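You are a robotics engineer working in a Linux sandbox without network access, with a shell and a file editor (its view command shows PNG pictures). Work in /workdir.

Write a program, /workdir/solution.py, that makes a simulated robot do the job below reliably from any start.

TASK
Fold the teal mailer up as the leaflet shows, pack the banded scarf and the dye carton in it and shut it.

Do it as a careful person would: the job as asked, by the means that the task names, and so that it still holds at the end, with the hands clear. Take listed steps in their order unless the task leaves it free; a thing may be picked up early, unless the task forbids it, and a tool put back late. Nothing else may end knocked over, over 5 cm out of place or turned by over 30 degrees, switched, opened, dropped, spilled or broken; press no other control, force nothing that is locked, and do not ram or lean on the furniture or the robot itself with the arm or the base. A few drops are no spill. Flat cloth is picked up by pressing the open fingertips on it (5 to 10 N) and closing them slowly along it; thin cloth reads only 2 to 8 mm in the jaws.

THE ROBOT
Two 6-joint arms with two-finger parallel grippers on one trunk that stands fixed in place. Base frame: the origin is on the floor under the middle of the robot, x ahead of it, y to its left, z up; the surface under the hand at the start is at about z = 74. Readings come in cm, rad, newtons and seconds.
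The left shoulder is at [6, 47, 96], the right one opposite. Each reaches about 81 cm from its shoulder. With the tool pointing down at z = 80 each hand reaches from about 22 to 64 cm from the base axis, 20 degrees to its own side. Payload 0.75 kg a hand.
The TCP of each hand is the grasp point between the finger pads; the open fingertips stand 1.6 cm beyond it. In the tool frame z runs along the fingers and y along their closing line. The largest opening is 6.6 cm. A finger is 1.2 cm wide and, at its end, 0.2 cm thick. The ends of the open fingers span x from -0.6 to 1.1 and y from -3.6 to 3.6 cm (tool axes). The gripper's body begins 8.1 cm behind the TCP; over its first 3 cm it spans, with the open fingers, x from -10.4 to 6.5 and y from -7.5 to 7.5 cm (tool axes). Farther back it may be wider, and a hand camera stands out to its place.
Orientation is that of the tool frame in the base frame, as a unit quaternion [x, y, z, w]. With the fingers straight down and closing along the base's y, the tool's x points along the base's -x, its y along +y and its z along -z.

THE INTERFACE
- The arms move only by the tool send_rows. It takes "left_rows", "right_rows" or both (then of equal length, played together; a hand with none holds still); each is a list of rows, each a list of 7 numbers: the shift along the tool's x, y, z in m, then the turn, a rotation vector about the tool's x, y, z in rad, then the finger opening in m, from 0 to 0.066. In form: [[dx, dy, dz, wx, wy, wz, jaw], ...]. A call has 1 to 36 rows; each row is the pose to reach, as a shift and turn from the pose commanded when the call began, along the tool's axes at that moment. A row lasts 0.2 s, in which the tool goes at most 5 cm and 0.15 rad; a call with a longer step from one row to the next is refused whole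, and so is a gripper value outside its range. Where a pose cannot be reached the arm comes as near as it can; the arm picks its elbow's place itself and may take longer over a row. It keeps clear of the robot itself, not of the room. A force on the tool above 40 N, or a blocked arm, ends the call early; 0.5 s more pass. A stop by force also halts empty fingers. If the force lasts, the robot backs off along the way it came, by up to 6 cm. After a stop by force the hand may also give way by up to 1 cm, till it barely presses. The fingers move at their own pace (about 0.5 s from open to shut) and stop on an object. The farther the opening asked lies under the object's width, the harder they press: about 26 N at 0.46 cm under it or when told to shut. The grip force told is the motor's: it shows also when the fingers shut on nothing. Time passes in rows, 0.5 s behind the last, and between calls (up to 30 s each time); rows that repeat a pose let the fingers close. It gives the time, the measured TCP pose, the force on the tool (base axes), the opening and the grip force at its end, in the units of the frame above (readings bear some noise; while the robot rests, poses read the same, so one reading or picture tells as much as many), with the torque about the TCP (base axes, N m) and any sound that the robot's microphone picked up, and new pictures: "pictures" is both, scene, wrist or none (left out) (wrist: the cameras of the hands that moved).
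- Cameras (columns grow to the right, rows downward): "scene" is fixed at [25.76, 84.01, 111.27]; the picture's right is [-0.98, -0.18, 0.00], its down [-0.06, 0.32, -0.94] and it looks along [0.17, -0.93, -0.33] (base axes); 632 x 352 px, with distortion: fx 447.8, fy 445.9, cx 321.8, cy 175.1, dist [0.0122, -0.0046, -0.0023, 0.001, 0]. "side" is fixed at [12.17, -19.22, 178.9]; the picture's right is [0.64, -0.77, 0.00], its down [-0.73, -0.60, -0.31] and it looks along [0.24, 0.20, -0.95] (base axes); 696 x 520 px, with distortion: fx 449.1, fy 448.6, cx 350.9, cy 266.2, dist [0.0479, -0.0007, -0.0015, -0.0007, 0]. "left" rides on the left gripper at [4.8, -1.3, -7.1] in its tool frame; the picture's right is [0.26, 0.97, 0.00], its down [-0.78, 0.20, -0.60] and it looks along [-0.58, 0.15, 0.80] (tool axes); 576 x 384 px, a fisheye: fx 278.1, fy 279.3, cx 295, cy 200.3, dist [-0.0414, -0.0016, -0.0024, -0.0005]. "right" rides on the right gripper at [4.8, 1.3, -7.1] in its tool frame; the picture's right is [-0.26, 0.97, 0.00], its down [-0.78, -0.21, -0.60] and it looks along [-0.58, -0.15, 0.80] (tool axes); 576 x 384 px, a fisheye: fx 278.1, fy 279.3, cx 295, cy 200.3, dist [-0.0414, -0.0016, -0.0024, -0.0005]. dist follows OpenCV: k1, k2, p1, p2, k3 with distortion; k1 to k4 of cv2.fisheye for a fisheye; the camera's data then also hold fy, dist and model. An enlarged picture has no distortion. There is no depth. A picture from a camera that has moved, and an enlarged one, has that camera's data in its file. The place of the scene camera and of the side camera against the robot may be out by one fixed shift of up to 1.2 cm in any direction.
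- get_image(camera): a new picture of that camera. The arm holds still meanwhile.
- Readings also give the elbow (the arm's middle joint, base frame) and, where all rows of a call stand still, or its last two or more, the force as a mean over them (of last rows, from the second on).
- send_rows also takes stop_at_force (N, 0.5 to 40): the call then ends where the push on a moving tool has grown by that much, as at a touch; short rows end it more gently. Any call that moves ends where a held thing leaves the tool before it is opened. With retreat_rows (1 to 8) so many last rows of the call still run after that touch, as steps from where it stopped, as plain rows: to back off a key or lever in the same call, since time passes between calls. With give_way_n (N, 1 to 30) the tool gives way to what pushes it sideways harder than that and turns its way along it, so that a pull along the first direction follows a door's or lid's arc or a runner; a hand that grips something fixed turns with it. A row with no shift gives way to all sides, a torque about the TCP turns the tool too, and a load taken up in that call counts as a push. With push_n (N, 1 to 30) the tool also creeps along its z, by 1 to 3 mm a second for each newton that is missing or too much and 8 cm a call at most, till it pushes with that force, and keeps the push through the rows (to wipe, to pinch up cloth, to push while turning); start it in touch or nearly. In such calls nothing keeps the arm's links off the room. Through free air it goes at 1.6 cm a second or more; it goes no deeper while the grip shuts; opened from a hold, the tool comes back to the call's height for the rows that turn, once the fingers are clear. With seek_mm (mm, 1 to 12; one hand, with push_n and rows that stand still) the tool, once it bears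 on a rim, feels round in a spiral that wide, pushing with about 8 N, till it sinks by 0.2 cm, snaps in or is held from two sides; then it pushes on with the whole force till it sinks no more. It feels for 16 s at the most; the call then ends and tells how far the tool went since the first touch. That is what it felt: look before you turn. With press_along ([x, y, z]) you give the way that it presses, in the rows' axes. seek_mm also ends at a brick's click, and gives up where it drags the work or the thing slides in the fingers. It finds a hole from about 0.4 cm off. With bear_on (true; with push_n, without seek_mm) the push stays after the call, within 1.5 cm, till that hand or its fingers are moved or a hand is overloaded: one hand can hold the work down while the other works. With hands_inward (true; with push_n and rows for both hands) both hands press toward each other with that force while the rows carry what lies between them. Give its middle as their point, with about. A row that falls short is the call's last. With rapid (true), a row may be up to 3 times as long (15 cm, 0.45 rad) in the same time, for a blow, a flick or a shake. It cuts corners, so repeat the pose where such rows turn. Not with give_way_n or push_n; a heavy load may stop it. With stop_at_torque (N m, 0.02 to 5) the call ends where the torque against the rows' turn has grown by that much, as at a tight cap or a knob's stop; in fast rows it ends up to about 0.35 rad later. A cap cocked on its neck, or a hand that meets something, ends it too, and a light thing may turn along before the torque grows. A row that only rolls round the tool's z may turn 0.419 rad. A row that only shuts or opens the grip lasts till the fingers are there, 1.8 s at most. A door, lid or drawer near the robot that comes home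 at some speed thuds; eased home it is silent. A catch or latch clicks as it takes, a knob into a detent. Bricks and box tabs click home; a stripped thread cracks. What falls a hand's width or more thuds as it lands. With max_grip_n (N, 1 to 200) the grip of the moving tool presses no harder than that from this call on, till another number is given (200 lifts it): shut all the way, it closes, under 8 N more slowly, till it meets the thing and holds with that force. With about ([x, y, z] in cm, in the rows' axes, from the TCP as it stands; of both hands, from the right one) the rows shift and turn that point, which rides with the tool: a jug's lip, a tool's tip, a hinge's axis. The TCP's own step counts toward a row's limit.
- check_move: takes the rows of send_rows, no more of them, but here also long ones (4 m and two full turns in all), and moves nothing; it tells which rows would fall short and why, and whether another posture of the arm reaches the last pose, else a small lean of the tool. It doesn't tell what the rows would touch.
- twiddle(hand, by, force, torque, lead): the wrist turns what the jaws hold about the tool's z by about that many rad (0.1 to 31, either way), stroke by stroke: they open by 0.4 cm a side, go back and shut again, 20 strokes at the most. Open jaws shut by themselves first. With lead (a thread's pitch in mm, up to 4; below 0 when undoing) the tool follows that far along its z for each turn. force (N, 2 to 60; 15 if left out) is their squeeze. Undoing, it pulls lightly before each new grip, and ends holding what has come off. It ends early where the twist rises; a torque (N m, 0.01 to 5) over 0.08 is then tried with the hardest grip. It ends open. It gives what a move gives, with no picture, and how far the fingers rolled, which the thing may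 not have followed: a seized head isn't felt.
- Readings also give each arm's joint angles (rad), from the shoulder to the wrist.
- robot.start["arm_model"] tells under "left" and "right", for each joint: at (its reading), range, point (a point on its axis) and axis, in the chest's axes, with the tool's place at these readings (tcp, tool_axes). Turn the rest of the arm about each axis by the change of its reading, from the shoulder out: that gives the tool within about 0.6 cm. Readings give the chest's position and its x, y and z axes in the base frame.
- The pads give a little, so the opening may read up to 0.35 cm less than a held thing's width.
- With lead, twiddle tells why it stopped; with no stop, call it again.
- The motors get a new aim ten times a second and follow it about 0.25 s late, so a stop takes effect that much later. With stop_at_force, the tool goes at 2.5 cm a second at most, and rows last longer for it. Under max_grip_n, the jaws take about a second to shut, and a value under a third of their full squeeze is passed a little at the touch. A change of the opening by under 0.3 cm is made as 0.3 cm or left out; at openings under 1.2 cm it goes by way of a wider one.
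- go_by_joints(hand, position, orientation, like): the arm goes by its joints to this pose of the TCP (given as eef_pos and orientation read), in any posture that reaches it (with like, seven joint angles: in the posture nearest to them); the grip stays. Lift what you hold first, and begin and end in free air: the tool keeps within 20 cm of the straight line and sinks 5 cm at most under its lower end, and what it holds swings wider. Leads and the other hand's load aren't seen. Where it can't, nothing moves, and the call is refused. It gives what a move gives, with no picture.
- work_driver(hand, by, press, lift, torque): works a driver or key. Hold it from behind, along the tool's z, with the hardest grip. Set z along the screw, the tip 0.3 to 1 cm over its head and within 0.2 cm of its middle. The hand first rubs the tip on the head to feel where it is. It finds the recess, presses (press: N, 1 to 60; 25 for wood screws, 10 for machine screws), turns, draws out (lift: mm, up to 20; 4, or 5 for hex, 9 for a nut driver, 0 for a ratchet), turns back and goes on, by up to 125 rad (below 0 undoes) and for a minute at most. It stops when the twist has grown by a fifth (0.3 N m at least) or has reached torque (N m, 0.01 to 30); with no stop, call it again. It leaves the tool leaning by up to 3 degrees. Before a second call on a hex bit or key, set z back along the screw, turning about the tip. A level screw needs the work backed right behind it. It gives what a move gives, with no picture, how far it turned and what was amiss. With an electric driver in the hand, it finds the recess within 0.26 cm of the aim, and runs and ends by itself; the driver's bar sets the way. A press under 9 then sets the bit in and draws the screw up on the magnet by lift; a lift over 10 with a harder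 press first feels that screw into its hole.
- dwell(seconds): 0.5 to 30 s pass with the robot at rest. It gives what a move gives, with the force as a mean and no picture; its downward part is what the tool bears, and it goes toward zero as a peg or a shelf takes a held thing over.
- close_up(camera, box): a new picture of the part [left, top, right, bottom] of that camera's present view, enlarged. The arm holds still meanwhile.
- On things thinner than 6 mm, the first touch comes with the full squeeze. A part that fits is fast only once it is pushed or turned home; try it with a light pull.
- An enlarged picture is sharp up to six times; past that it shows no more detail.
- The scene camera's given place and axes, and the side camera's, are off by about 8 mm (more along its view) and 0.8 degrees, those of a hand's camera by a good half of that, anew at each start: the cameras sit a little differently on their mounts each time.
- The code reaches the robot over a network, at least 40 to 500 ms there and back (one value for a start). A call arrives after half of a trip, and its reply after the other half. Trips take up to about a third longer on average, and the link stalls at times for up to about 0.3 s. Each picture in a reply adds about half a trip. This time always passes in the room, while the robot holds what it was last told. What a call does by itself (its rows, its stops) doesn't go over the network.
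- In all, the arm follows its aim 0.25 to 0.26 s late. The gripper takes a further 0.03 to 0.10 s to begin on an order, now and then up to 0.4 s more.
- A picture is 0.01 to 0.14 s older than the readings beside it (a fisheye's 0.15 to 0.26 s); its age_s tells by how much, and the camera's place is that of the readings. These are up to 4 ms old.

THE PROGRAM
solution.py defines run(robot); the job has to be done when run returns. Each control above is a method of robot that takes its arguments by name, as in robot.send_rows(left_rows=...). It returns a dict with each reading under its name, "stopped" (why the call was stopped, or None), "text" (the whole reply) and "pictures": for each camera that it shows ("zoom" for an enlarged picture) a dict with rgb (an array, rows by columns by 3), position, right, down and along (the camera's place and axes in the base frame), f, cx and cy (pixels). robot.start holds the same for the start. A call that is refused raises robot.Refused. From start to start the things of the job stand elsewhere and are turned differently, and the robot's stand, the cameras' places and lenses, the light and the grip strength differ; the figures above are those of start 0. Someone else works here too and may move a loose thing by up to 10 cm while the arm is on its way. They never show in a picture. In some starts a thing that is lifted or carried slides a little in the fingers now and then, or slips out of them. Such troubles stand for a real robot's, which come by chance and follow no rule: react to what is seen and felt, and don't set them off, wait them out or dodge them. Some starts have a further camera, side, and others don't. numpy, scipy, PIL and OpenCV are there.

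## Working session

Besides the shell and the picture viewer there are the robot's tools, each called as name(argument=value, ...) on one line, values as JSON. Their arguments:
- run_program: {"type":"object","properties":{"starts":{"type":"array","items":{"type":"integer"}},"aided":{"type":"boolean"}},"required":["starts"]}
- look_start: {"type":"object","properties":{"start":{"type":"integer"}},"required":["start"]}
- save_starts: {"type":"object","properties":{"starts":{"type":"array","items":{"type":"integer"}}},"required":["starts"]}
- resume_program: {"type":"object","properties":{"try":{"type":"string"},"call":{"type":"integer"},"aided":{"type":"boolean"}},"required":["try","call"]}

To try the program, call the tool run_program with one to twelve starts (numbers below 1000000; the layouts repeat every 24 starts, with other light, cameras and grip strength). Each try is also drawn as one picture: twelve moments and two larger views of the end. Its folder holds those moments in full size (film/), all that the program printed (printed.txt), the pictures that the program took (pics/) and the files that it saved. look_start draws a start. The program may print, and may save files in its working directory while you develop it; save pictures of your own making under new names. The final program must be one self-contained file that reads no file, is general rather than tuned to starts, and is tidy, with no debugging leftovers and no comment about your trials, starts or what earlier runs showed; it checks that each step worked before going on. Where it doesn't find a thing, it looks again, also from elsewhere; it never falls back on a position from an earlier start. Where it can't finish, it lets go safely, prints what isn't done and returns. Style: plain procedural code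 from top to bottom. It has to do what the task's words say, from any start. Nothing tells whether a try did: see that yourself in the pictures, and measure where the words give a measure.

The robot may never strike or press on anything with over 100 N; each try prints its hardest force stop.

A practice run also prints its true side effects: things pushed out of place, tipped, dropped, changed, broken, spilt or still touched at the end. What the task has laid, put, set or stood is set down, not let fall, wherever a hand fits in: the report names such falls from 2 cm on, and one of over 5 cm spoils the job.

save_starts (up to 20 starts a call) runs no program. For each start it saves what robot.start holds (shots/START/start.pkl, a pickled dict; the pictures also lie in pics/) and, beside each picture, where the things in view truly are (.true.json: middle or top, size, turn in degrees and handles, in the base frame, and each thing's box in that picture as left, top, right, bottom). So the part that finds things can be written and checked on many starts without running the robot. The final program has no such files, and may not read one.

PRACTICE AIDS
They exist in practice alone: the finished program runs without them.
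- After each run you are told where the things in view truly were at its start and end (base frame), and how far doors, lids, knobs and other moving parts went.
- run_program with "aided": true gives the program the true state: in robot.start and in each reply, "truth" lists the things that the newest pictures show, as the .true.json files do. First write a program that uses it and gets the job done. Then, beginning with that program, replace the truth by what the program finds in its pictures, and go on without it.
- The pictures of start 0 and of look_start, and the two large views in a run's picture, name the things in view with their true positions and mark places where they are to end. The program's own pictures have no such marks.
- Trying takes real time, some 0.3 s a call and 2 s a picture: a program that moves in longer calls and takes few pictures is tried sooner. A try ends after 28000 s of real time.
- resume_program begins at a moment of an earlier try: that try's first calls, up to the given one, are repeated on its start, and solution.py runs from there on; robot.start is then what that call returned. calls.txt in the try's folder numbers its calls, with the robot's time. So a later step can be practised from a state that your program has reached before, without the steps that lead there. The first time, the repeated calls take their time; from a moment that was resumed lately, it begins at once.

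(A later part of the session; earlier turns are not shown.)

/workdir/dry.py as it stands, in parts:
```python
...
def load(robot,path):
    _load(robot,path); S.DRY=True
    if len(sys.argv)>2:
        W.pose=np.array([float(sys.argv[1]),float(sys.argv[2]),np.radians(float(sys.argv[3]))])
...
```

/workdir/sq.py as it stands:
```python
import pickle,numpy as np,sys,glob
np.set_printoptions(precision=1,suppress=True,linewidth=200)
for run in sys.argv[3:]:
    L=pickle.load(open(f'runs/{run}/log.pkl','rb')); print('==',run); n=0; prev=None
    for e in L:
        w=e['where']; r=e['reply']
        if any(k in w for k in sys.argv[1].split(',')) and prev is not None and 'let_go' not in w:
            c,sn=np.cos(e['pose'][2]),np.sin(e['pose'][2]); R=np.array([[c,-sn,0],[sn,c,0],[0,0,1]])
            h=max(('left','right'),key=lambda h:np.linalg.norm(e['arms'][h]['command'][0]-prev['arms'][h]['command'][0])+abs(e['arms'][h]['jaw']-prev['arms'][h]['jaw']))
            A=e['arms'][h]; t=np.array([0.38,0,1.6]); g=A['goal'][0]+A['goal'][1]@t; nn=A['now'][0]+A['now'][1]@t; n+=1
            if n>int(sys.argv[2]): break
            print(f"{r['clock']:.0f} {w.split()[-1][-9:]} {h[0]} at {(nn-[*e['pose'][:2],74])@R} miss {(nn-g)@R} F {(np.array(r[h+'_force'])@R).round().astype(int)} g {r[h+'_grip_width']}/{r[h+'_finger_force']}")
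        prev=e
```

```bash
cd /workdir; for s in 26 28 30 34; do echo == $s; sed -n '/STATE fold_sides/,$p' runs/073_start$s/log.txt | cut -c1-170; done
```

```text
== 26
[796] STATE fold_sides real 1429
[805] pack_goods/pack/seek_thing/find_thing banded scarf in mailer [41.55 10.6   2.24] moved [ 0.92 -0.55 -0.26] ERR  grip 6.59
[805] slide (37.3,6.6,-80) > (36.5,6.0,-88) goal (36.5,6.0,-88)
[827] pack_goods/pack/stage (36.4,5.8,-88) 
[840] pack_goods/pack/look_while_held (36.4,6.1,-88) 
[844] pack_goods/pack/take_thing/find_thing banded scarf in mailer [38.84 13.74  2.37] moved [-0.13 -0.02 -0.13] ERR  grip 6.39
[847] pack_goods/pack/take_thing/find_thing banded scarf in mailer [38.82 13.87  2.34] moved [ 0.25  0.   -0.16] ERR  grip 6.39
[869] pack_goods/pack/put_thing banded scarf in mailer [ 0.35 -2.83  9.88] moved [0.01 0.27 0.22] ERR  grip 5.37
[893] pack_goods/pack (37.4,3.4,-73) 
[893] pack_goods/pack/find_thing banded scarf in mailer [-0.3   1.13  2.21] moved [-0.36  0.02 -0.29] ERR  grip 6.37
[903] pack_goods/pack/seek_thing/find_thing dye carton in mailer [33.42 -2.35  2.91] moved [-0.23  0.23  0.41] ERR  grip 6.37
[903] slide (37.4,3.4,-73) > (36.5,6.0,-88) goal (36.5,6.0,-88)
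[925] pack_goods/pack/stage (36.4,5.9,-88) 
[938] pack_goods/pack/look_while_held (36.5,6.2,-88) 
[941] pack_goods/pack/take_thing/find_thing dye carton in mailer [35.77  7.42  2.39] moved [-0.03 -0.05 -0.11] ERR  grip 6.59
[963] pack_goods/pack/put_thing dye carton in mailer [ 0.63 -3.07  9.64] moved [-0.03  0.09  0.13] ERR  grip 5.09
[986] pack_goods/pack (37.7,4.9,-79) 
[986] pack_goods/pack/find_thing dye carton in mailer [-0.3  -0.33  4.05] moved [-0.18 -1.39  1.55] ERR  grip 6.49
[986] STATE pack_goods real 1746
[986] slide (37.7,4.9,-79) > (36.5,6.0,-88) goal (36.5,6.0,-88)
[1012] shut_box/stage (36.5,6.1,-88) 
[1025] shut_box/fold_wing/look_while_held (36.6,6.2,-88) 
[1072] shut_box (36.6,5.9,-88) rw=94
[1086] shut_box/fold_wing/look_while_held (36.6,5.7,-88) 
[1134] shut_box (36.4,6.1,-87) lw=90
[1147] shut_box/fold_tuck/look_while_held (36.4,5.7,-87) 
[1182] shut_box (36.4,6.0,-87) tuck=57
[1196] shut_box/shut_lid/look_while_held (36.5,5.8,-87) 
[1236] shut_box (36.6,6.3,-87) lid=86 tuck=86
[1236] STATE shut_box real 2141
== 28
[895] STATE fold_sides real 1590
[905] pack_goods/pack/seek_thing/find_thing banded scarf in mailer [27.63 -1.71  3.6 ] moved [-0.29  0.25  1.1 ] ERR  grip 6.6
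[905] slide (36.9,8.0,-79) > (36.5,10.0,-88) goal (36.5,10.0,-88)
[927] pack_goods/pack/stage (36.3,10.3,-87) 
[940] pack_goods/pack/look_while_held (36.5,10.9,-87) 
[944] pack_goods/pack/take_thing/find_thing banded scarf in mailer [31.01  2.93  2.49] moved [ 0.19 -0.17 -0.01] ERR  grip 6.6
[964] pack_goods/pack/put_thing banded scarf in mailer [ 0.68 -3.08  9.76] moved [0.02 0.11 0.11] ERR  grip 5.38
[989] pack_goods/pack (38.2,8.1,-71) tuck=-4 lw=1
[989] pack_goods/pack/find_thing banded scarf in mailer [-0.13  0.53  2.85] moved [-0.35 -0.4   0.35] ERR  grip 6.47
[999] pack_goods/pack/seek_thing/find_thing dye carton in mailer [ 17.57 -11.09   2.78] moved [0.23 0.32 0.28] ERR  grip 6.47
[999] slide (38.2,8.1,-71) > (36.5,12.0,-88) goal (36.5,12.0,-88)
[1022] pack_goods/pack/stage (36.5,11.7,-88) tuck=1
[1035] pack_goods/pack/look_while_held (36.8,12.3,-88) 
[1042] pack_goods/pack/take_thing/find_thing dye carton in mailer [23.87 -3.98  2.71] moved [ 0.16 -0.19  0.21] ERR  grip 6.47
[1070] pack_goods/pack/put_thing dye carton in mailer [ 0.72 -3.34  9.46] moved [-0.06  0.12  0.14] ERR  grip 5.1
[1093] pack_goods/pack (37.7,11.1,-81) 
[1093] pack_goods/pack/find_thing dye carton in mailer [-0.22 -0.85  4.17] moved [0.07 1.44 1.67] ERR  grip 6.6
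[1093] STATE pack_goods real 1923
[1093] slide (37.7,11.1,-81) > (36.5,7.0,-88) goal (36.5,7.0,-88)
[1121] shut_box/stage (36.8,7.0,-88) 
[1134] shut_box/fold_wing/look_while_held (37.1,7.6,-88) 
[1183] shut_box (36.5,6.7,-89) rw=93
[1196] shut_box/fold_wing/look_while_held (36.6,6.6,-88) 
[1244] shut_box (36.3,6.6,-88) lo=86 lt=75 lw=87 rw=78
[1258] shut_box/fold_tuck/look_while_held (36.4,6.8,-87) 
[1294] shut_box (41.2,7.0,-87) lid=3 tuck=40
[1294] slide (41.2,7.0,-87) > (36.5,7.0,-88) goal (36.5,7.0,-88)
[1320] shut_box/stage (36.4,7.2,-88) 
[1334] shut_box/fold_tuck/look_while_held (36.4,7.1,-88) 
[1369] shut_box (38.6,7.6,-87) tuck=50
[1369] slide (38.6,7.6,-87) > (36.5,7.0,-88) goal (36.5,7.0,-88)
[1396] shut_box/stage (36.5,6.9,-88) 
[1410] shut_box/shut_lid/look_while_held (36.5,6.9,-88) 
[1449] shut_box (36.6,7.1,-87) lid=85 tuck=86
[1449] STATE shut_box real 2406
== 30
[880] STATE fold_sides real 1489
[890] pack_goods/pack/seek_thing/find_thing banded scarf in mailer [28.32 -5.91  2.8 ] moved [-0.26  0.36  0.3 ] ERR  grip 6.44
[890] slide (36.9,6.3,-80) > (36.5,6.0,-88) goal (36.5,6.0,-88)
[914] pack_goods/pack/stage (36.5,5.9,-88) 
[928] pack_goods/pack/look_while_held (36.6,6.0,-88) 
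[937] pack_goods/pack/take_thing/find_thing banded scarf in mailer [28.47 -1.22  2.64] moved [-0.11  0.24  0.14] ERR  grip 6.48
[953] pack_goods/pack/put_thing banded scarf in mailer [ 0.76 -3.22  9.02] moved [ 0.03 -0.08 -0.31] ERR  grip 5.36
[979] pack_goods/pack (38.0,3.4,-72) 
[979] pack_goods/pack/find_thing banded scarf in mailer [0.02 1.06 2.03] moved [-0.23  0.22 -0.47] ERR  grip 6.48
[990] pack_goods/pack/seek_thing/find_thing dye carton in mailer [32.97 -5.15  3.03] moved [-0.25  0.21  0.53] ERR  grip 6.48
[990] slide (38.0,3.4,-72) > (36.5,6.0,-88) goal (36.5,6.0,-88)
[1014] pack_goods/pack/stage (36.7,5.9,-88) 
[1028] pack_goods/pack/look_while_held (36.7,6.0,-89) 
[1032] pack_goods/pack/take_thing/find_thing dye carton in mailer [35.77  5.81  2.62] moved [-0.07  0.12  0.12] ERR  grip 6.36
[1053] pack_goods/pack/put_thing dye carton in mailer [ 0.55 -3.13  9.81] moved [0.01 0.1  0.25] ERR  grip 5.12
[1077] pack_goods/pack (38.1,4.9,-80) 
[1077] pack_goods/pack/find_thing dye carton in mailer [-0.86 -0.69  2.83] moved [0.06 2.37 0.33] ERR  grip 6.4
[1077] STATE pack_goods real 1791
[1077] slide (38.1,4.9,-80) > (36.5,6.0,-88) goal (36.5,6.0,-88)
[1106] shut_box/stage (36.6,5.9,-89) 
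[1119] shut_box/fold_wing/look_while_held (36.6,5.9,-89) 
[1167] shut_box (36.4,5.4,-89) rw=91
[1181] shut_box/fold_wing/look_while_held (36.4,5.2,-88) 
[1231] shut_box (36.1,5.5,-87) lw=90
[1245] shut_box/fold_tuck/look_while_held (36.3,5.3,-87) 
[1281] shut_box (36.4,5.7,-88) tuck=55
[1295] shut_box/shut_lid/look_while_held (36.4,5.4,-87) 
[1336] shut_box (36.2,5.8,-87) lid=87 tuck=87
[1336] STATE shut_box real 2170
== 34
[1052] STATE fold_sides real 1762
[1062] pack_goods/pack/seek_thing/find_thing banded scarf in mailer [25.92 15.29  3.08] moved [ 0.33 -0.04  0.58] ERR  grip 6.59
[1062] slide (37.1,6.7,-80) > (36.5,6.0,-88) goal (36.5,6.0,-88)
[1085] pack_goods/pack/stage (36.5,5.9,-88) 
[1099] pack_goods/pack/look_while_held (36.6,6.0,-88) 
[1107] pack_goods/pack/take_thing/find_thing banded scarf in mailer [22.62 19.88  2.63] moved [ 0.11 -0.02  0.13] ERR  grip 6.48
[1125] pack_goods/pack/put_thing banded scarf in mailer [ 0.44 -3.13  9.85] moved [0.   0.21 0.14] ERR  grip 5.38
[1150] pack_goods/pack (35.5,4.7,-82) 
[1150] pack_goods/pack/find_thing banded scarf in mailer [0.22 1.47 2.05] moved [ 0.26 -0.12 -0.45] ERR  grip 6.47
[1161] pack_goods/pack/seek_thing/find_thing dye carton in mailer [24.46  8.89  2.91] moved [-0.14  0.1   0.41] ERR  grip 6.47
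[1175] pack_goods/pack/look_while_held (35.7,4.9,-83) 
[1183] pack_goods/pack/take_thing/find_thing dye carton in mailer [24.78  9.25  2.67] moved [-0.13 -0.08  0.17] ERR  grip 6.47
[1199] pack_goods/pack/put_thing dye carton in mailer [ 0.37 -2.82  9.97] moved [-0.03  0.17  0.25] ERR  grip 5.1
[1222] pack_goods/pack (37.0,3.7,-73) 
[1222] pack_goods/pack/find_thing dye carton in mailer [-0.   -0.47  3.96] moved [-0.21  1.31  1.46] ERR  grip 6.4
[1222] STATE pack_goods real 1996
[1222] slide (37.0,3.7,-73) > (36.5,6.0,-88) goal (36.5,6.0,-88)
[1251] shut_box/stage (36.6,6.0,-88) 
[1264] shut_box/fold_wing/look_while_held (36.7,6.3,-88) 
[1312] shut_box (36.5,5.5,-88) rw=91
[1326] shut_box/fold_wing/look_while_held (36.5,5.4,-88) 
[1375] shut_box (36.4,5.6,-87) tuck=-8 lw=90
[1389] shut_box/fold_tuck/look_while_held (36.5,5.5,-87) 
[1426] shut_box (40.5,6.2,-87) lid=1 tuck=43
[1426] slide (40.5,6.2,-87) > (36.5,6.0,-88) goal (36.5,6.0,-88)
[1456] shut_box/stage (36.6,6.0,-87) 
[1470] shut_box/shut_lid/look_while_held (36.5,6.0,-88) lid=3
[1512] shut_box (36.6,6.2,-88) lid=86 tuck=85
[1512] STATE shut_box real 2380
```

```bash
cd /workdir; python3 sq.py "put_thing,take_thing" 40 073_start31; ls runs/073_start31 runs/073_start31/pics | head -100 | tr '\n' ' '
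```

```text
== 073_start31
960 fly:297 r at [32.7  2.8  6.4] miss [-0.1 -0.1 -0. ] F [-1  2  5] g 6.58/0.0
961 tures:514 r at [32.8  2.7  6.2] miss [ 0.  -0.2 -0.2] F [-3  1  4] g 6.58/0.1
963 hing:1446 r at [31.2  3.1  3.3] miss [-0.1  0.1 -0. ] F [  7 -10   3] g 6.58/0.1
965 hing:1447 r at [31.   3.3  1.6] miss [-0.4  0.3  0.1] F [-2  2  4] g 6.58/0.1
969 hing:1448 r at [31.   3.3  1.5] miss [-0.3  0.2 -0. ] F [ 2 -4  5] g 5.38/10.2
970 hing:1452 r at [31.1  3.1  4.5] miss [-0.2  0.  -0.1] F [-4  6 -7] g 5.38/9.8
978 hing:1462 r at [26.1 -3.5  4.8] miss [ 0.1 -0.   0. ] F [-7 10 -6] g 5.38/9.3
983 hing:1463 r at [ 1.8 -3.   8.4] miss [ 0.1 -0.  -0.2] F [13 -9  0] g 5.38/9.8
984 tures:514 r at [ 1.7 -3.   8.5] miss [-0.   0.  -0.1] F [14 -9  0] g 5.38/10.3
989 hing:1469 r at [1.9 0.9 1.8] miss [-0.1  0.8  0.8] F [ 5 -2  9] g 5.36/9.6
992 hing:1470 r at [1.9 1.  1.8] miss [-0.2  0.8  0.8] F [ 5 -5  1] g 5.82/0.0
995 hing:1471 r at [ 2.2 -3.   9. ] miss [ 0.2  0.  -0.3] F [-14  11  -2] g 6.46/0.2
999 fly:297 r at [16.1 -4.1 15.9] miss [ 0.1 -0.1 -0.1] F [-11   8  -2] g 6.46/0.1
1065 fly:297 r at [33.9 13.   6.4] miss [ 0.1  0.2 -0.1] F [-3  3  4] g 6.49/0.1
1066 tures:514 r at [33.9 12.9  6.2] miss [ 0.2  0.1 -0.3] F [-4  5  3] g 6.49/0.0
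1068 hing:1446 r at [32.6 13.   3.1] miss [ 0.2 -0.1 -0.1] F [  9 -15   4] g 6.49/0.1
1070 hing:1447 r at [32.3 13.2  1.5] miss [-0.1  0.2  0.1] F [ 2 -3  4] g 6.49/0.1
1073 hing:1448 r at [32.2 13.2  1.4] miss [-0.2  0.2 -0. ] F [ 5 -7  4] g 5.11/9.9
1075 hing:1452 r at [32.4 12.8  3.8] miss [-0.  -0.2 -0.7] F [ 2 -2 -7] g 5.11/10.0
1083 hing:1462 r at [26.2 -3.9  4.4] miss [-0.1 -0.  -0.2] F [-6 10 -7] g 5.11/9.6
1085 hing:1462 r at [26.  -3.4  4.6] miss [ 0.   0.1 -0.1] F [-4 10 -7] g 5.11/9.9
1089 hing:1463 r at [ 1.8 -2.9  8.7] miss [0.1 0.1 0.2] F [ 15 -10   2] g 5.11/9.7
1090 tures:514 r at [ 1.8 -2.9  8.5] miss [0.1 0.1 0. ] F [ 15 -10   1] g 5.11/9.8
1095 hing:1469 r at [0.7 1.1 6.9] miss [-1.2  1.   4.1] F [10 -9 26] g 5.11/9.9
1097 hing:1470 r at [0.6 0.9 6.7] miss [-1.3  0.8  3.9] F [ 10 -11  24] g 5.59/0.0
1100 hing:1471 r at [ 1.9 -2.9  9.1] miss [ 0.1  0.1 -0.1] F [-14  10  -4] g 6.58/0.0
1104 fly:297 r at [15.9 -4.  16. ] miss [-0.1 -0.  -0. ] F [-11   9  -2] g 6.58/0.0
runs/073_start31: calls.txt film film.png fold_ears.state fold_sides.state log.pkl log.txt looks.pkl pack_goods.state pics printed.txt raise_walls.state ready.state room.npy shut_box.state solution.py  runs/073_start31/pics: 000_left.json 000_left.png 000_right.json 000_right.png 000_scene.json 000_scene.png 000_side.json 000_side.png 004_left.json 004_left.png 004_right.json 004_right.png 007_left.json 007_left.png 007_right.json 007_right.png 010_left.json 010_left.png 010_right.json 010_right.png 012_left.json 012_left.png 012_right.json 012_right.png 015_left.json 015_left.png 015_right.json 015_right.png 019_left.json 019_left.png 019_right.json 019_right.png 021_left.json 021_left.png 021_right.json 021_right.png 034_left.json 034_left.png 034_right.json 034_right.png 037_left.json 037_left.png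 037_right.json 037_right.png 039_left.json 039_left.png 039_right.json 039_right.png 042_left.json 042_left.png 042_right.json 042_right.png 045_left.json 045_left.png 045_right.json 045_right.png 048_left.json 048_left.png 048_right.json 048_right.png 050_left.json 050_left.png 050_right.json 050_right.png 053_left.json 053_left.png 053_right.json 053_right.png 060_left.json 060_left.png 078_left.json 078_left.png 091_left.json 091_left.png 091_right.json 091_right.png 097_left.json 097_left.png 113_left.json 113_left.png 125_left.json 
```

View /workdir/runs/073_start31/film.png

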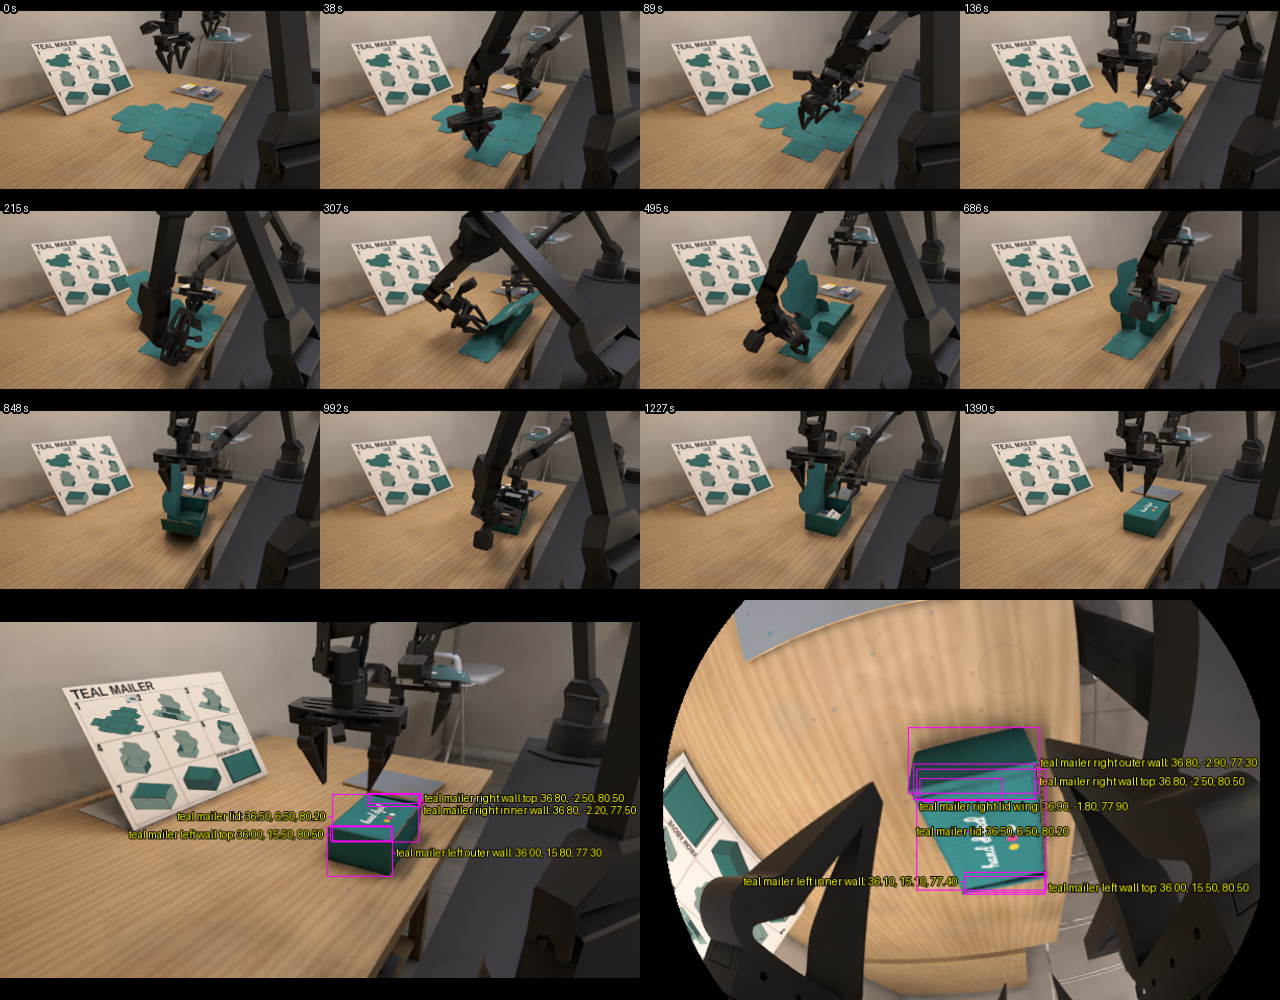

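```bash
cd /workdir; python3 sq.py "put_thing" 40 073_start26 073_start28 073_start30 073_start34 | grep -v "1462\|tures\|fly"; ls runs/073_start31/film; cat runs/073_start31/printed.txt; tail -5 runs/073_start31/calls.txt
```

```text
== 073_start26
868 hing:1463 r at [ 1.7 -2.9  8.6] miss [-0.   0.1 -0. ] F [12 -9  0] g 5.37/10.8
874 hing:1469 r at [1.7 0.5 1.9] miss [-0.4  0.3  0.9] F [10 -7  9] g 5.37/10.4
876 hing:1470 r at [1.7 0.7 1.9] miss [-0.4  0.5  0.9] F [11 -9  7] g 5.81/0.0
879 hing:1471 r at [ 2.1 -2.9  9.1] miss [ 0.1  0.1 -0.2] F [-13  10  -3] g 6.37/0.0
962 hing:1463 r at [ 1.8 -3.   8.4] miss [ 0.1  0.  -0.1] F [12 -9  1] g 5.09/10.9
967 hing:1469 r at [1.8 0.2 3. ] miss [0.1 0.1 0.2] F [ 9 -7  9] g 5.09/10.2
970 hing:1470 r at [1.8 0.4 3. ] miss [0.  0.3 0.2] F [10 -8  7] g 5.75/0.0
973 hing:1471 r at [ 1.8 -2.9  9.2] miss [0.  0.1 0. ] F [-12  10  -4] g 6.49/0.0
== 073_start28
964 hing:1463 r at [ 1.8 -3.   8.7] miss [ 0.1 -0.   0.1] F [ 14 -11   1] g 5.38/10.3
969 hing:1469 r at [1.3 1.  2. ] miss [-0.4  0.8  1. ] F [ 16 -12   8] g 5.38/10.1
971 hing:1470 r at [1.3 1.  2. ] miss [-0.4  0.8  1. ] F [10 -6  8] g 5.78/0.0
974 hing:1471 r at [ 1.8 -3.   9.1] miss [ 0.   0.  -0.2] F [-16  12  -3] g 6.47/0.1
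1069 hing:1463 r at [ 1.9 -3.1  8.2] miss [ 0.1 -0.1 -0.3] F [ 19 -11   0] g 5.1/10.0
1074 hing:1469 r at [ 1.4 -0.4  3.1] miss [-0.3 -0.6  0.3] F [ 15 -13   9] g 5.1/10.0
1076 hing:1470 r at [ 1.4 -0.3  2.8] miss [-0.3 -0.5  0. ] F [ 19 -16   6] g 5.8/0.0
1079 hing:1471 r at [ 1.7 -2.9  9.1] miss [ 0.   0.1 -0.1] F [-22  15  -3] g 6.6/0.1
== 073_start30
952 hing:1463 r at [ 1.8 -3.1  8.2] miss [ 0.1 -0.1 -0.4] F [14 -9  1] g 5.36/9.7
958 hing:1469 r at [1.6 0.7 1.6] miss [-0.   0.6  0.6] F [13 -8  9] g 5.36/10.0
961 hing:1470 r at [1.6 0.8 1.6] miss [-0.   0.6  0.6] F [-3  4  1] g 5.84/0.0
965 hing:1471 r at [ 1.7 -3.   9.1] miss [ 0.   0.  -0.2] F [-15  10  -3] g 6.48/0.1
1052 hing:1463 r at [ 1.8 -3.1  8.4] miss [ 0.1 -0.1 -0.1] F [12 -8  1] g 5.12/10.3
1058 hing:1469 r at [1.8 0.2 3.2] miss [-0.1  0.   0.4] F [ 6 -6  8] g 5.08/9.8
1060 hing:1470 r at [1.8 0.2 3.1] miss [-0.1  0.1  0.3] F [-5  4  1] g 5.76/0.1
1064 hing:1471 r at [ 2. -3.  9.] miss [ 0.1 -0.  -0.2] F [-15  10  -3] g 6.4/0.0
== 073_start34
1124 hing:1463 r at [ 1.7 -3.1  8.8] miss [ 0.  -0.1  0.2] F [13 -9  0] g 5.38/10.1
1130 hing:1469 r at [1.7 0.6 1.8] miss [-0.3  0.4  0.8] F [ 13 -10   8] g 5.38/10.1
1132 hing:1470 r at [1.6 0.6 1.8] miss [-0.3  0.5  0.8] F [-5  4  0] g 5.82/0.0
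1136 hing:1471 r at [ 1.8 -2.8  9.4] miss [-0.1  0.2  0.1] F [-14  11  -3] g 6.47/0.0
1198 hing:1463 r at [ 1.7 -2.7  8.6] miss [0.  0.3 0.1] F [ 12 -10   0] g 5.1/9.4
1204 hing:1469 r at [2.  0.2 2.9] miss [-0.   0.1  0.1] F [-2  1  6] g 5.1/9.9
1206 hing:1470 r at [1.9 0.3 3. ] miss [-0.1  0.1  0.2] F [-3  2  1] g 5.78/0.1
1209 hing:1471 r at [ 2.2 -2.9  9.1] miss [ 0.2  0.1 -0.1] F [-13  12  -3] g 6.4/0.0
00_0s.png
01_38s.png
02_89s.png
03_136s.png
04_215s.png
05_307s.png
06_495s.png
07_686s.png
08_848s.png
09_992s.png
10_1227s.png
11_1390s.png
DONE 1389.2
458 1377.9 s send_rows
459 1379.3 s send_rows
460 1380.7 s send_rows
461 1388.0 s send_rows
462 1389.2 s send_rows
```

```bash
cd /workdir; python3 -c "
import pickle,json,glob
f=sorted(glob.glob('shots/0/pics/*side*.true.json')+glob.glob('shots/0/*side*.true.json'))
print(f)
T=json.load(open(f[0]))
T=T if isinstance(T,list) else T.get('things',T)
for t in T: print({k:v for k,v in t.items() if k not in ('box',)})
" | cut -c1-330
```

```text
['shots/0/pics/000_side.true.json']
{'name': 'teal mailer', 'centre': [26.8, 10.2, 74.1], 'size': [18.6, 11.3, 0.3], 'yaw': -98.0, 'tilt': 0, 'foot_top_z': [74.0, 74.3]}
{'name': 'banded scarf', 'centre': [43.2, -38.2, 75.8], 'size': [11.4, 5.4, 1.9], 'yaw': 147.0, 'tilt': 0, 'foot_top_z': [74.9, 76.8]}
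{'name': 'teal mailer inside', 'top': [27.2, 10.2, 74.3], 'size': [14.2, 8.6], 'yaw': -98.0}
{'name': 'dye carton', 'centre': [49.1, -30.1, 75.8], 'size': [9.0, 5.2, 1.8], 'yaw': 138.0, 'tilt': 0, 'foot_top_z': [74.9, 76.7]}
{'name': 'goods board', 'centre': [46.1, -34.2, 74.4], 'size': [16.0, 22.0, 0.9], 'yaw': 143.0, 'tilt': 0, 'foot_top_z': [74.0, 74.9]}
{'name': 'teal mailer back wall', 'centre': [35.5, 9.0, 74.1], 'moves': 'turns', 'axis': [-0.15, -0.99, 0.0], 'pivot': [32.4, 9.4, 74.1], 'now': -0.0, 'shut_open': [90.0, 0.0]}
{'name': 'teal mailer right outer wall', 'centre': [24.9, -2.1, 74.1], 'moves': 'turns', 'axis': [-0.99, 0.15, 0.0], 'pivot': [25.4, 1.0, 74.1], 'now': -0.0, 'shut_open': [90.0, 0.0]}
{'name': 'teal mailer right back ear', 'centre': [33.7, -2.4, 74.1], 'handles': [[33.0, -4.3, 74.1]], 'moves': 'turns', 'axis': [-0.99, 0.15, 0.0], 'pivot': [34.2, 0.0, 74.1], 'now': 0.0, 'shut_open': [90.0, 0.0]}
{'name': 'teal mailer front wall', 'centre': [18.1, 11.5, 74.1], 'moves': 'turns', 'axis': [0.15, 0.99, 0.0], 'pivot': [21.2, 11.1, 74.1], 'now': 0.0, 'shut_open': [90.0, 0.0]}
{'name': 'teal mailer right wall top', 'centre': [24.4, -5.6, 74.1], 'moves': 'turns', 'axis': [-0.99, 0.15, 0.0], 'pivot': [24.5, -5.2, 74.1], 'now': 0.0, 'shut_open': [90.0, 0.0]}
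{'name': 'teal mailer right front ear', 'centre': [16.5, 0.1, 74.1], 'handles': [[16.6, -1.8, 74.1]], 'moves': 'turns', 'axis': [-0.99, 0.15, 0.0], 'pivot': [16.7, 2.7, 74.1], 'now': -0.0, 'shut_open': [90.0, 0.0]}
{'name': 'teal mailer left outer wall', 'centre': [28.6, 22.6, 74.1], 'moves': 'turns', 'axis': [0.99, -0.15, 0.0], 'pivot': [28.2, 19.5, 74.1], 'now': -0.0, 'shut_open': [90.0, 0.0]}
{'name': 'teal mailer left back ear', 'centre': [37.0, 20.3, 74.1], 'handles': [[36.9, 22.3, 74.1]], 'moves': 'turns', 'axis': [0.99, -0.15, 0.0], 'pivot': [36.9, 17.8, 74.1], 'now': 0.0, 'shut_open': [90.0, 0.0]}
{'name': 'teal mailer lid', 'centre': [44.0, 7.7, 74.1], 'moves': 'turns', 'axis': [-0.15, -0.99, 0.0], 'pivot': [38.6, 8.5, 74.1], 'now': -0.0, 'shut_open': [90.0, 0.0]}
{'name': 'teal mailer right lid wing', 'centre': [42.5, -2.7, 74.1], 'handles': [[43.3, -5.2, 74.1]], 'moves': 'turns', 'axis': [-0.99, 0.15, 0.0], 'pivot': [42.7, -0.4, 74.1], 'now': 0.0, 'shut_open': [90.0, 0.0]}
{'name': 'teal mailer right inner wall', 'centre': [23.9, -9.0, 74.1], 'handles': [[23.6, -11.3, 74.1]], 'moves': 'turns', 'axis': [-0.99, 0.15, 0.0], 'pivot': [24.4, -5.9, 74.1], 'now': 0.0, 'shut_open': [90.0, 0.0]}
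```

```bash
cd /workdir; cat lg.py | head -30; python3 sq.py "hold_side_wall" 12 073_start31; ls runs | head -100 | tr '\n' ' '
```

```text
"""python3 lg.py run first last : per-call tip miss (mailer frame), force"""
import pickle,sys,glob,numpy as np
np.set_printoptions(precision=1,suppress=True,linewidth=200)
L=pickle.load(open(glob.glob('runs/'+sys.argv[1]+'*/log.pkl')[0],'rb')); a,b=map(float,sys.argv[2:4]); hands=sys.argv[4:] or ['left','right']
for e in L:
    r=e['reply']
    if not a<=r['clock']<=b: continue
    c,s=np.cos(e['pose'][2]),np.sin(e['pose'][2]); R=np.array([[c,-s,0],[s,c,0],[0,0,1]]); o=f"{r['clock']:.0f} {' '.join(e['where'].split()[-2:]):34s}"
    for h in hands:
        A=e['arms'][h]; t=np.array([0.38,0,1.6]); g=A['goal'][0]+A['goal'][1]@t; n=A['now'][0]+A['now'][1]@t
        o+=f" {h[0]} at {(n-[*e['pose'][:2],74])@R} miss {(n-g)@R} F {(np.array(r[h+'_force'])@R).round().astype(int)}"+(f" g {r[h+'_grip_width']}/{r[h+'_finger_force']} q {np.degrees(A['q']).round().astype(int)}" if len(hands)==1 else '')
    print(o)
== 073_start31
951 fly:297 l at [-9.2 -1.7  9.3] miss [-0.1 -0.1  0.3] F [0 1 4] g 5.08/0.1
952 hold:835 l at [-9.1 -1.7  7.2] miss [-0.  -0.1 -0.3] F [ 0 -2  4] g 5.08/0.0
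955 hold:836 l at [-9.3 -1.7  6.7] miss [-0.2 -0.1 -0.3] F [-2 -4 19] g 5.08/1.0
1056 fly:297 l at [-9.3 -1.6  9.2] miss [-0.2  0.   0.2] F [0 2 4] g 5.08/0.0
1057 hold:835 l at [-9.1 -1.7  7.4] miss [ 0.  -0.1 -0.1] F [0 0 5] g 5.08/0.0
1060 hold:836 l at [-9.2 -1.9  6.7] miss [-0.1 -0.3 -0.3] F [-4 -5 22] g 5.08/0.1
1155 fly:297 l at [-9.2 -1.6  8.9] miss [-0.1  0.  -0.1] F [0 3 4] g 5.08/0.2
1157 hold:835 l at [-9.  -1.7  7.4] miss [ 0.1 -0.1 -0.1] F [1 0 4] g 5.08/0.0
1159 hold:836 l at [-9.  -1.7  6.9] miss [ 0.1 -0.1 -0.1] F [-1 -3 18] g 5.08/0.0
1221 fly:297 r at [ 9.2 -1.9  9.1] miss [ 0.1 -0.3  0.1] F [-2  3  4] g 4.9/0.1
1222 hold:835 r at [ 9.3 -1.8  7.2] miss [ 0.2 -0.2 -0.3] F [ 4 -5  4] g 4.9/0.0
1224 hold:836 r at [ 9.2 -1.8  6.6] miss [ 0.1 -0.2 -0.4] F [ 7 -8 16] g 4.88/0.1
003_start0 004_start17 005_start20 006_start7 007_start7 008_start7 009_start7 010_start7 011_start7 012_start7 013_start7 014_start7 015_start7 016_start7 017_start7 018_start7 019_start7 020_start7 021_start7 022_start7 023_start7 024_start7 025_start7 026_start7 027_start7 028_start7 029_start7 030_start7 031_start7 032_start7 033_start7 034_start7 035_start7 036_start7 037_start7 038_start7 039_start7 040_start7 041_start7 042_start7 043_start7 044_start7 045_start7 046_start7 047_start7 048_start7 049_start7 050_start7 051_start7 052_start7 053_start7 054_start7 055_start7 056_start7 057_start7 058_start7 059_start7 060_start7 061_start7 062_start7 063_start7 064_start7 065_start7 066_start12 066_start4 067_start4 068_start4 069_start4 070_start4 071_start11 071_start15 071_start3 072_start0 072_start15 072_start16 072_start20 072_start3 072_start7 073_start24 073_start25 073_start26 073_start27 073_start28 073_start29 073_start30 073_start31 073_start32 073_start33 073_start34 073_start35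 
```

```bash
cd /workdir; for s in 25 35; do sed -n '/STATE fold_ears/,$p' runs/073_start$s/log.txt | cut -c1-150; done; python3 sq.py "squeeze_side" 22 073_start25 073_start35 | cut -c1-110
```

```text
[597] STATE fold_ears real 1058
[614] fold_sides/lift_side/look_while_held (37.3,12.6,-89) 
[663] fold_sides (37.5,12.6,-87) ro=33 rt=7 ri=21
[663] slide (37.5,12.6,-87) > (36.5,6.0,-90) goal (36.5,6.0,-90)
[692] fold_sides/stage (36.8,6.2,-89) 
[708] fold_sides/latch_side/look_while_held (37.2,6.1,-90) 
[782] fold_sides (37.1,5.8,-89) ro=52 rt=51 ri=57 rbe=85
[798] fold_sides/latch_side/look_while_held (37.4,5.9,-89) 
[811]   TEXT fold_sides/latch_side/squeeze_side stopped in row 14 (right hand): the force on the tool passed its limit at 40 N (the readings are from 
[811] BLOCKED stopped in row 14 (right hand): the force on the tool passed its limit at 40 N (the readings are from after th ['latch_side:1118', 'sque
[830] fold_sides (37.4,5.9,-88) ro=51 rt=29 ri=44
[847] fold_sides/latch_side/look_while_held (37.6,6.0,-88) 
[859]   TEXT fold_sides/latch_side/squeeze_side stopped in row 14 (right hand): the force on the tool passed its limit at 40 N (the readings are from 
[859] BLOCKED stopped in row 14 (right hand): the force on the tool passed its limit at 40 N (the readings are from after th ['latch_side:1118', 'sque
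[879] fold_sides (37.9,6.0,-87) ro=51 rt=29 ri=46
[895] fold_sides/latch_side/look_while_held (38.0,5.9,-87) 
[908]   TEXT fold_sides/latch_side/squeeze_side stopped in row 14 (right hand): the force on the tool passed its limit at 40 N (the readings are from 
[908] BLOCKED stopped in row 14 (right hand): the force on the tool passed its limit at 40 N (the readings are from after th ['latch_side:1118', 'sque
[927] fold_sides (38.1,5.8,-86) ro=50 rt=29 ri=47
[927] ERR Stuck the right outer panel does not stay folded ['guarded:1667', 'fold_sides:1575', 'fold:1530']
[562] STATE fold_ears real 1029
[577] fold_sides/lift_side/look_while_held (37.0,20.2,-88) 
[623] fold_sides (37.1,20.3,-87) ro=29 rt=7 ri=25
[623] slide (37.1,20.3,-87) > (36.5,11.0,-90) goal (36.5,11.0,-90)
[652] fold_sides/stage (36.8,11.2,-89) 
[667] fold_sides/latch_side/look_while_held (37.5,11.4,-89) 
[738] fold_sides (37.2,11.0,-89) ro=54 rt=49 ri=58 rbe=85
[753] fold_sides/latch_side/look_while_held (37.7,11.1,-89) 
[772]   TEXT fold_sides/latch_side/squeeze_side stopped in row 4 (right hand): the force on the tool passed its limit at 40 N (the readings are from a
[772] BLOCKED stopped in row 4 (right hand): the force on the tool passed its limit at 40 N (the readings are from after the ['latch_side:1118', 'sque
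[790] fold_sides (37.8,11.1,-87) ro=54 rt=69 ri=11 rbe=98
[805] fold_sides/latch_side/look_while_held (38.3,11.4,-87) 
[818]   TEXT fold_sides/latch_side/squeeze_side stopped in row 3 (right hand): the force on the tool passed its limit at 40 N (the readings are from a
[818] BLOCKED stopped in row 3 (right hand): the force on the tool passed its limit at 40 N (the readings are from after the ['latch_side:1118', 'sque
[836] fold_sides (38.5,11.2,-86) ro=51 rt=68 ri=11
[836] slide (38.5,11.2,-86) > (36.5,9.0,-90) goal (36.5,9.0,-90)
[862] fold_sides/stage (36.9,9.1,-89) 
[877] fold_sides/latch_side/look_while_held (37.6,9.6,-89) 
[889]   TEXT fold_sides/latch_side/squeeze_side stopped in row 14 (right hand): the force on the tool passed its limit at 40 N (the readings are from 
[889] BLOCKED stopped in row 14 (right hand): the force on the tool passed its limit at 40 N (the readings are from after th ['latch_side:1118', 'sque
[907] fold_sides (37.6,9.3,-87) ro=53 rt=66 ri=10
[907] ERR Stuck the right outer panel does not stay folded ['guarded:1667', 'fold_sides:1575', 'fold:1530']
== 073_start25
728 side:1090 r at [ 7.6 -0.5  2.9] miss [-0.   0.3  0.3] F [12 -7  3] g 3.89/0.5
731 side:1092 r at [ 8.9 -0.4  2.2] miss [-0.1  0.4  0.1] F [-16   9  -5] g 0.84/20.7
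733 side:1093 r at [ 8.9 -0.4  2.3] miss [-0.1  0.4  0.2] F [-16  10  -6] g 0.84/19.8
735 side:1094 r at [ 8.9 -0.5  2.2] miss [-0.1  0.3  1.3] F [10 -7 24] g 0.84/21.0
737 side:1095 r at [ 9.3 -0.8  1.3] miss [ 0.3  0.  -0.2] F [-7  4 -6] g 2.55/0.5
740 side:1092 r at [ 9.  -0.8  1.3] miss [-0.  -0.  -0.4] F [-18  10  -8] g 0.84/20.1
742 side:1093 r at [ 9.  -0.9  1.2] miss [ 0.  -0.1 -0.5] F [-17   9 -10] g 0.84/20.6
744 side:1094 r at [ 9.  -0.8  1.1] miss [0.  0.  0.2] F [-1 -2 20] g 0.84/20.9
746 side:1095 r at [ 9.4 -0.9  1.4] miss [ 0.4 -0.1 -0.1] F [-9  4 -5] g 2.55/0.7
749 side:1092 r at [ 8.9 -0.6  1.3] miss [-0.1  0.2 -0.2] F [-17   9  -8] g 0.84/18.6
750 side:1093 r at [ 9.  -0.6  1.3] miss [-0.   0.2 -0.2] F [-16   9  -8] g 0.84/19.2
753 side:1094 r at [ 8.9 -0.7  1.2] miss [-0.1  0.1  0.3] F [-7  2 20] g 0.84/18.9
754 side:1095 r at [ 9.5 -0.8  1. ] miss [ 0.5 -0.  -0.5] F [-1  0 -8] g 2.55/0.1
758 side:1092 r at [ 9.  -0.7  1.2] miss [ 0.   0.1 -0.5] F [-19  11  -2] g 0.84/20.3
759 side:1093 r at [ 9.  -0.8  1.3] miss [-0.  -0.  -0.4] F [-16   9  -3] g 0.84/20.8
762 side:1094 r at [ 9.  -0.8  1.1] miss [ 0.  -0.   0.2] F [-5  1 22] g 0.84/20.2
763 side:1095 r at [ 9.4 -0.9  1.1] miss [ 0.4 -0.1 -0.4] F [ 2 -2 -6] g 2.55/0.9
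765 side:1098 r at [ 8.9 -0.7  8.6] miss [-0.1  0.1  0.1] F [ 2 -2 -6] g 2.53/0.0
766 side:1099 r at [ 9.2 -0.7 14. ] miss [ 0.2  0.1 -0. ] F [ 3 -1 -6] g 2.53/0.1
811 side:1090 r at [ 6.  -0.4  7.3] miss [-1.7  0.3  4.8] F [-8  5  3] g 3.72/0.3
859 side:1090 r at [ 6.2 -0.4  7.2] miss [-1.4  0.4  4.7] F [-8  6  5] g 3.63/0.2
908 side:1090 r at [ 6.2 -0.1  7.2] miss [-1.5  0.7  4.6] F [-9  6  5] g 3.83/0.3
== 073_start35
687 side:1090 r at [ 7.6 -0.6  2.9] miss [-0.1  0.2  0.4] F [13 -7  4] g 3.81/0.5
690 side:1092 r at [ 8.9 -0.5  2.3] miss [-0.1  0.3  0.2] F [-20  12  -3] g 0.84/17.4
692 side:1093 r at [ 8.9 -0.5  2.4] miss [-0.1  0.3  0.3] F [-18  12  -4] g 0.84/17.3
694 side:1094 r at [ 8.9 -0.5  2.1] miss [-0.1  0.3  1.2] F [ 17 -11  24] g 0.84/17.7
696 side:1095 r at [ 9.6 -0.9  0.9] miss [ 0.6 -0.1 -0.6] F [-9  5 -6] g 2.57/1.0
699 side:1092 r at [ 9.  -0.7  1.3] miss [ 0.   0.1 -0.4] F [-23  14  -6] g 0.84/14.6
700 side:1093 r at [ 9.  -0.8  1.3] miss [-0.  -0.  -0.4] F [-20  11  -8] g 0.84/15.2
702 side:1094 r at [ 9.  -0.8  1.2] miss [-0.   0.   0.3] F [-2  2 22] g 0.84/14.9
704 side:1095 r at [ 9.5 -1.1  0.7] miss [ 0.5 -0.3 -0.8] F [ 1 -1 -7] g 2.46/0.6
707 side:1092 r at [ 9.  -0.7  1.1] miss [-0.   0.1 -0.4] F [-22  13  -6] g 0.84/14.1
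708 side:1093 r at [ 9.  -0.7  1.1] miss [ 0.   0.1 -0.4] F [-20  10  -7] g 0.84/14.7
711 side:1094 r at [ 9.  -0.8  1. ] miss [-0.  -0.   0.1] F [ 1 -2 18] g 0.84/14.2
712 side:1095 r at [ 9.4 -1.   1. ] miss [ 0.4 -0.2 -0.5] F [-11   6  -7] g 2.46/1.1
715 side:1092 r at [ 9.  -0.8  1.2] miss [ 0.  -0.  -0.5] F [-24  13  -4] g 0.84/15.6
717 side:1093 r at [ 9.  -0.8  1.3] miss [ 0.  -0.  -0.4] F [-21  12  -5] g 0.84/15.3
719 side:1094 r at [ 8.9 -0.9  1.2] miss [-0.1 -0.1  0.3] F [12 -8 20] g 0.84/16.0
720 side:1095 r at [ 9.5 -1.1  0.8] miss [ 0.5 -0.3 -0.7] F [ 0 -1 -7] g 2.57/0.2
722 side:1098 r at [ 9.  -0.8  8.3] miss [-0.  -0.  -0.2] F [ 1 -2 -6] g 2.54/0.0
723 side:1099 r at [ 9.  -0.8 14.1] miss [0.  0.  0.1] F [ 1 -1 -6] g 2.54/0.1
765 side:1090 r at [ 6.2 -0.   6.9] miss [-1.5  0.7  4.4] F [ 17 -13  25] g 3.78/0.0
769 side:1092 r at [7.7 0.4 6.5] miss [-1.3  1.2  4.4] F [-8  4 18] g 0.57/0.1
771 side:1093 r at [7.9 0.5 6.6] miss [-1.1  1.3  4.5] F [-6  4 18] g 0.0/7.3
```

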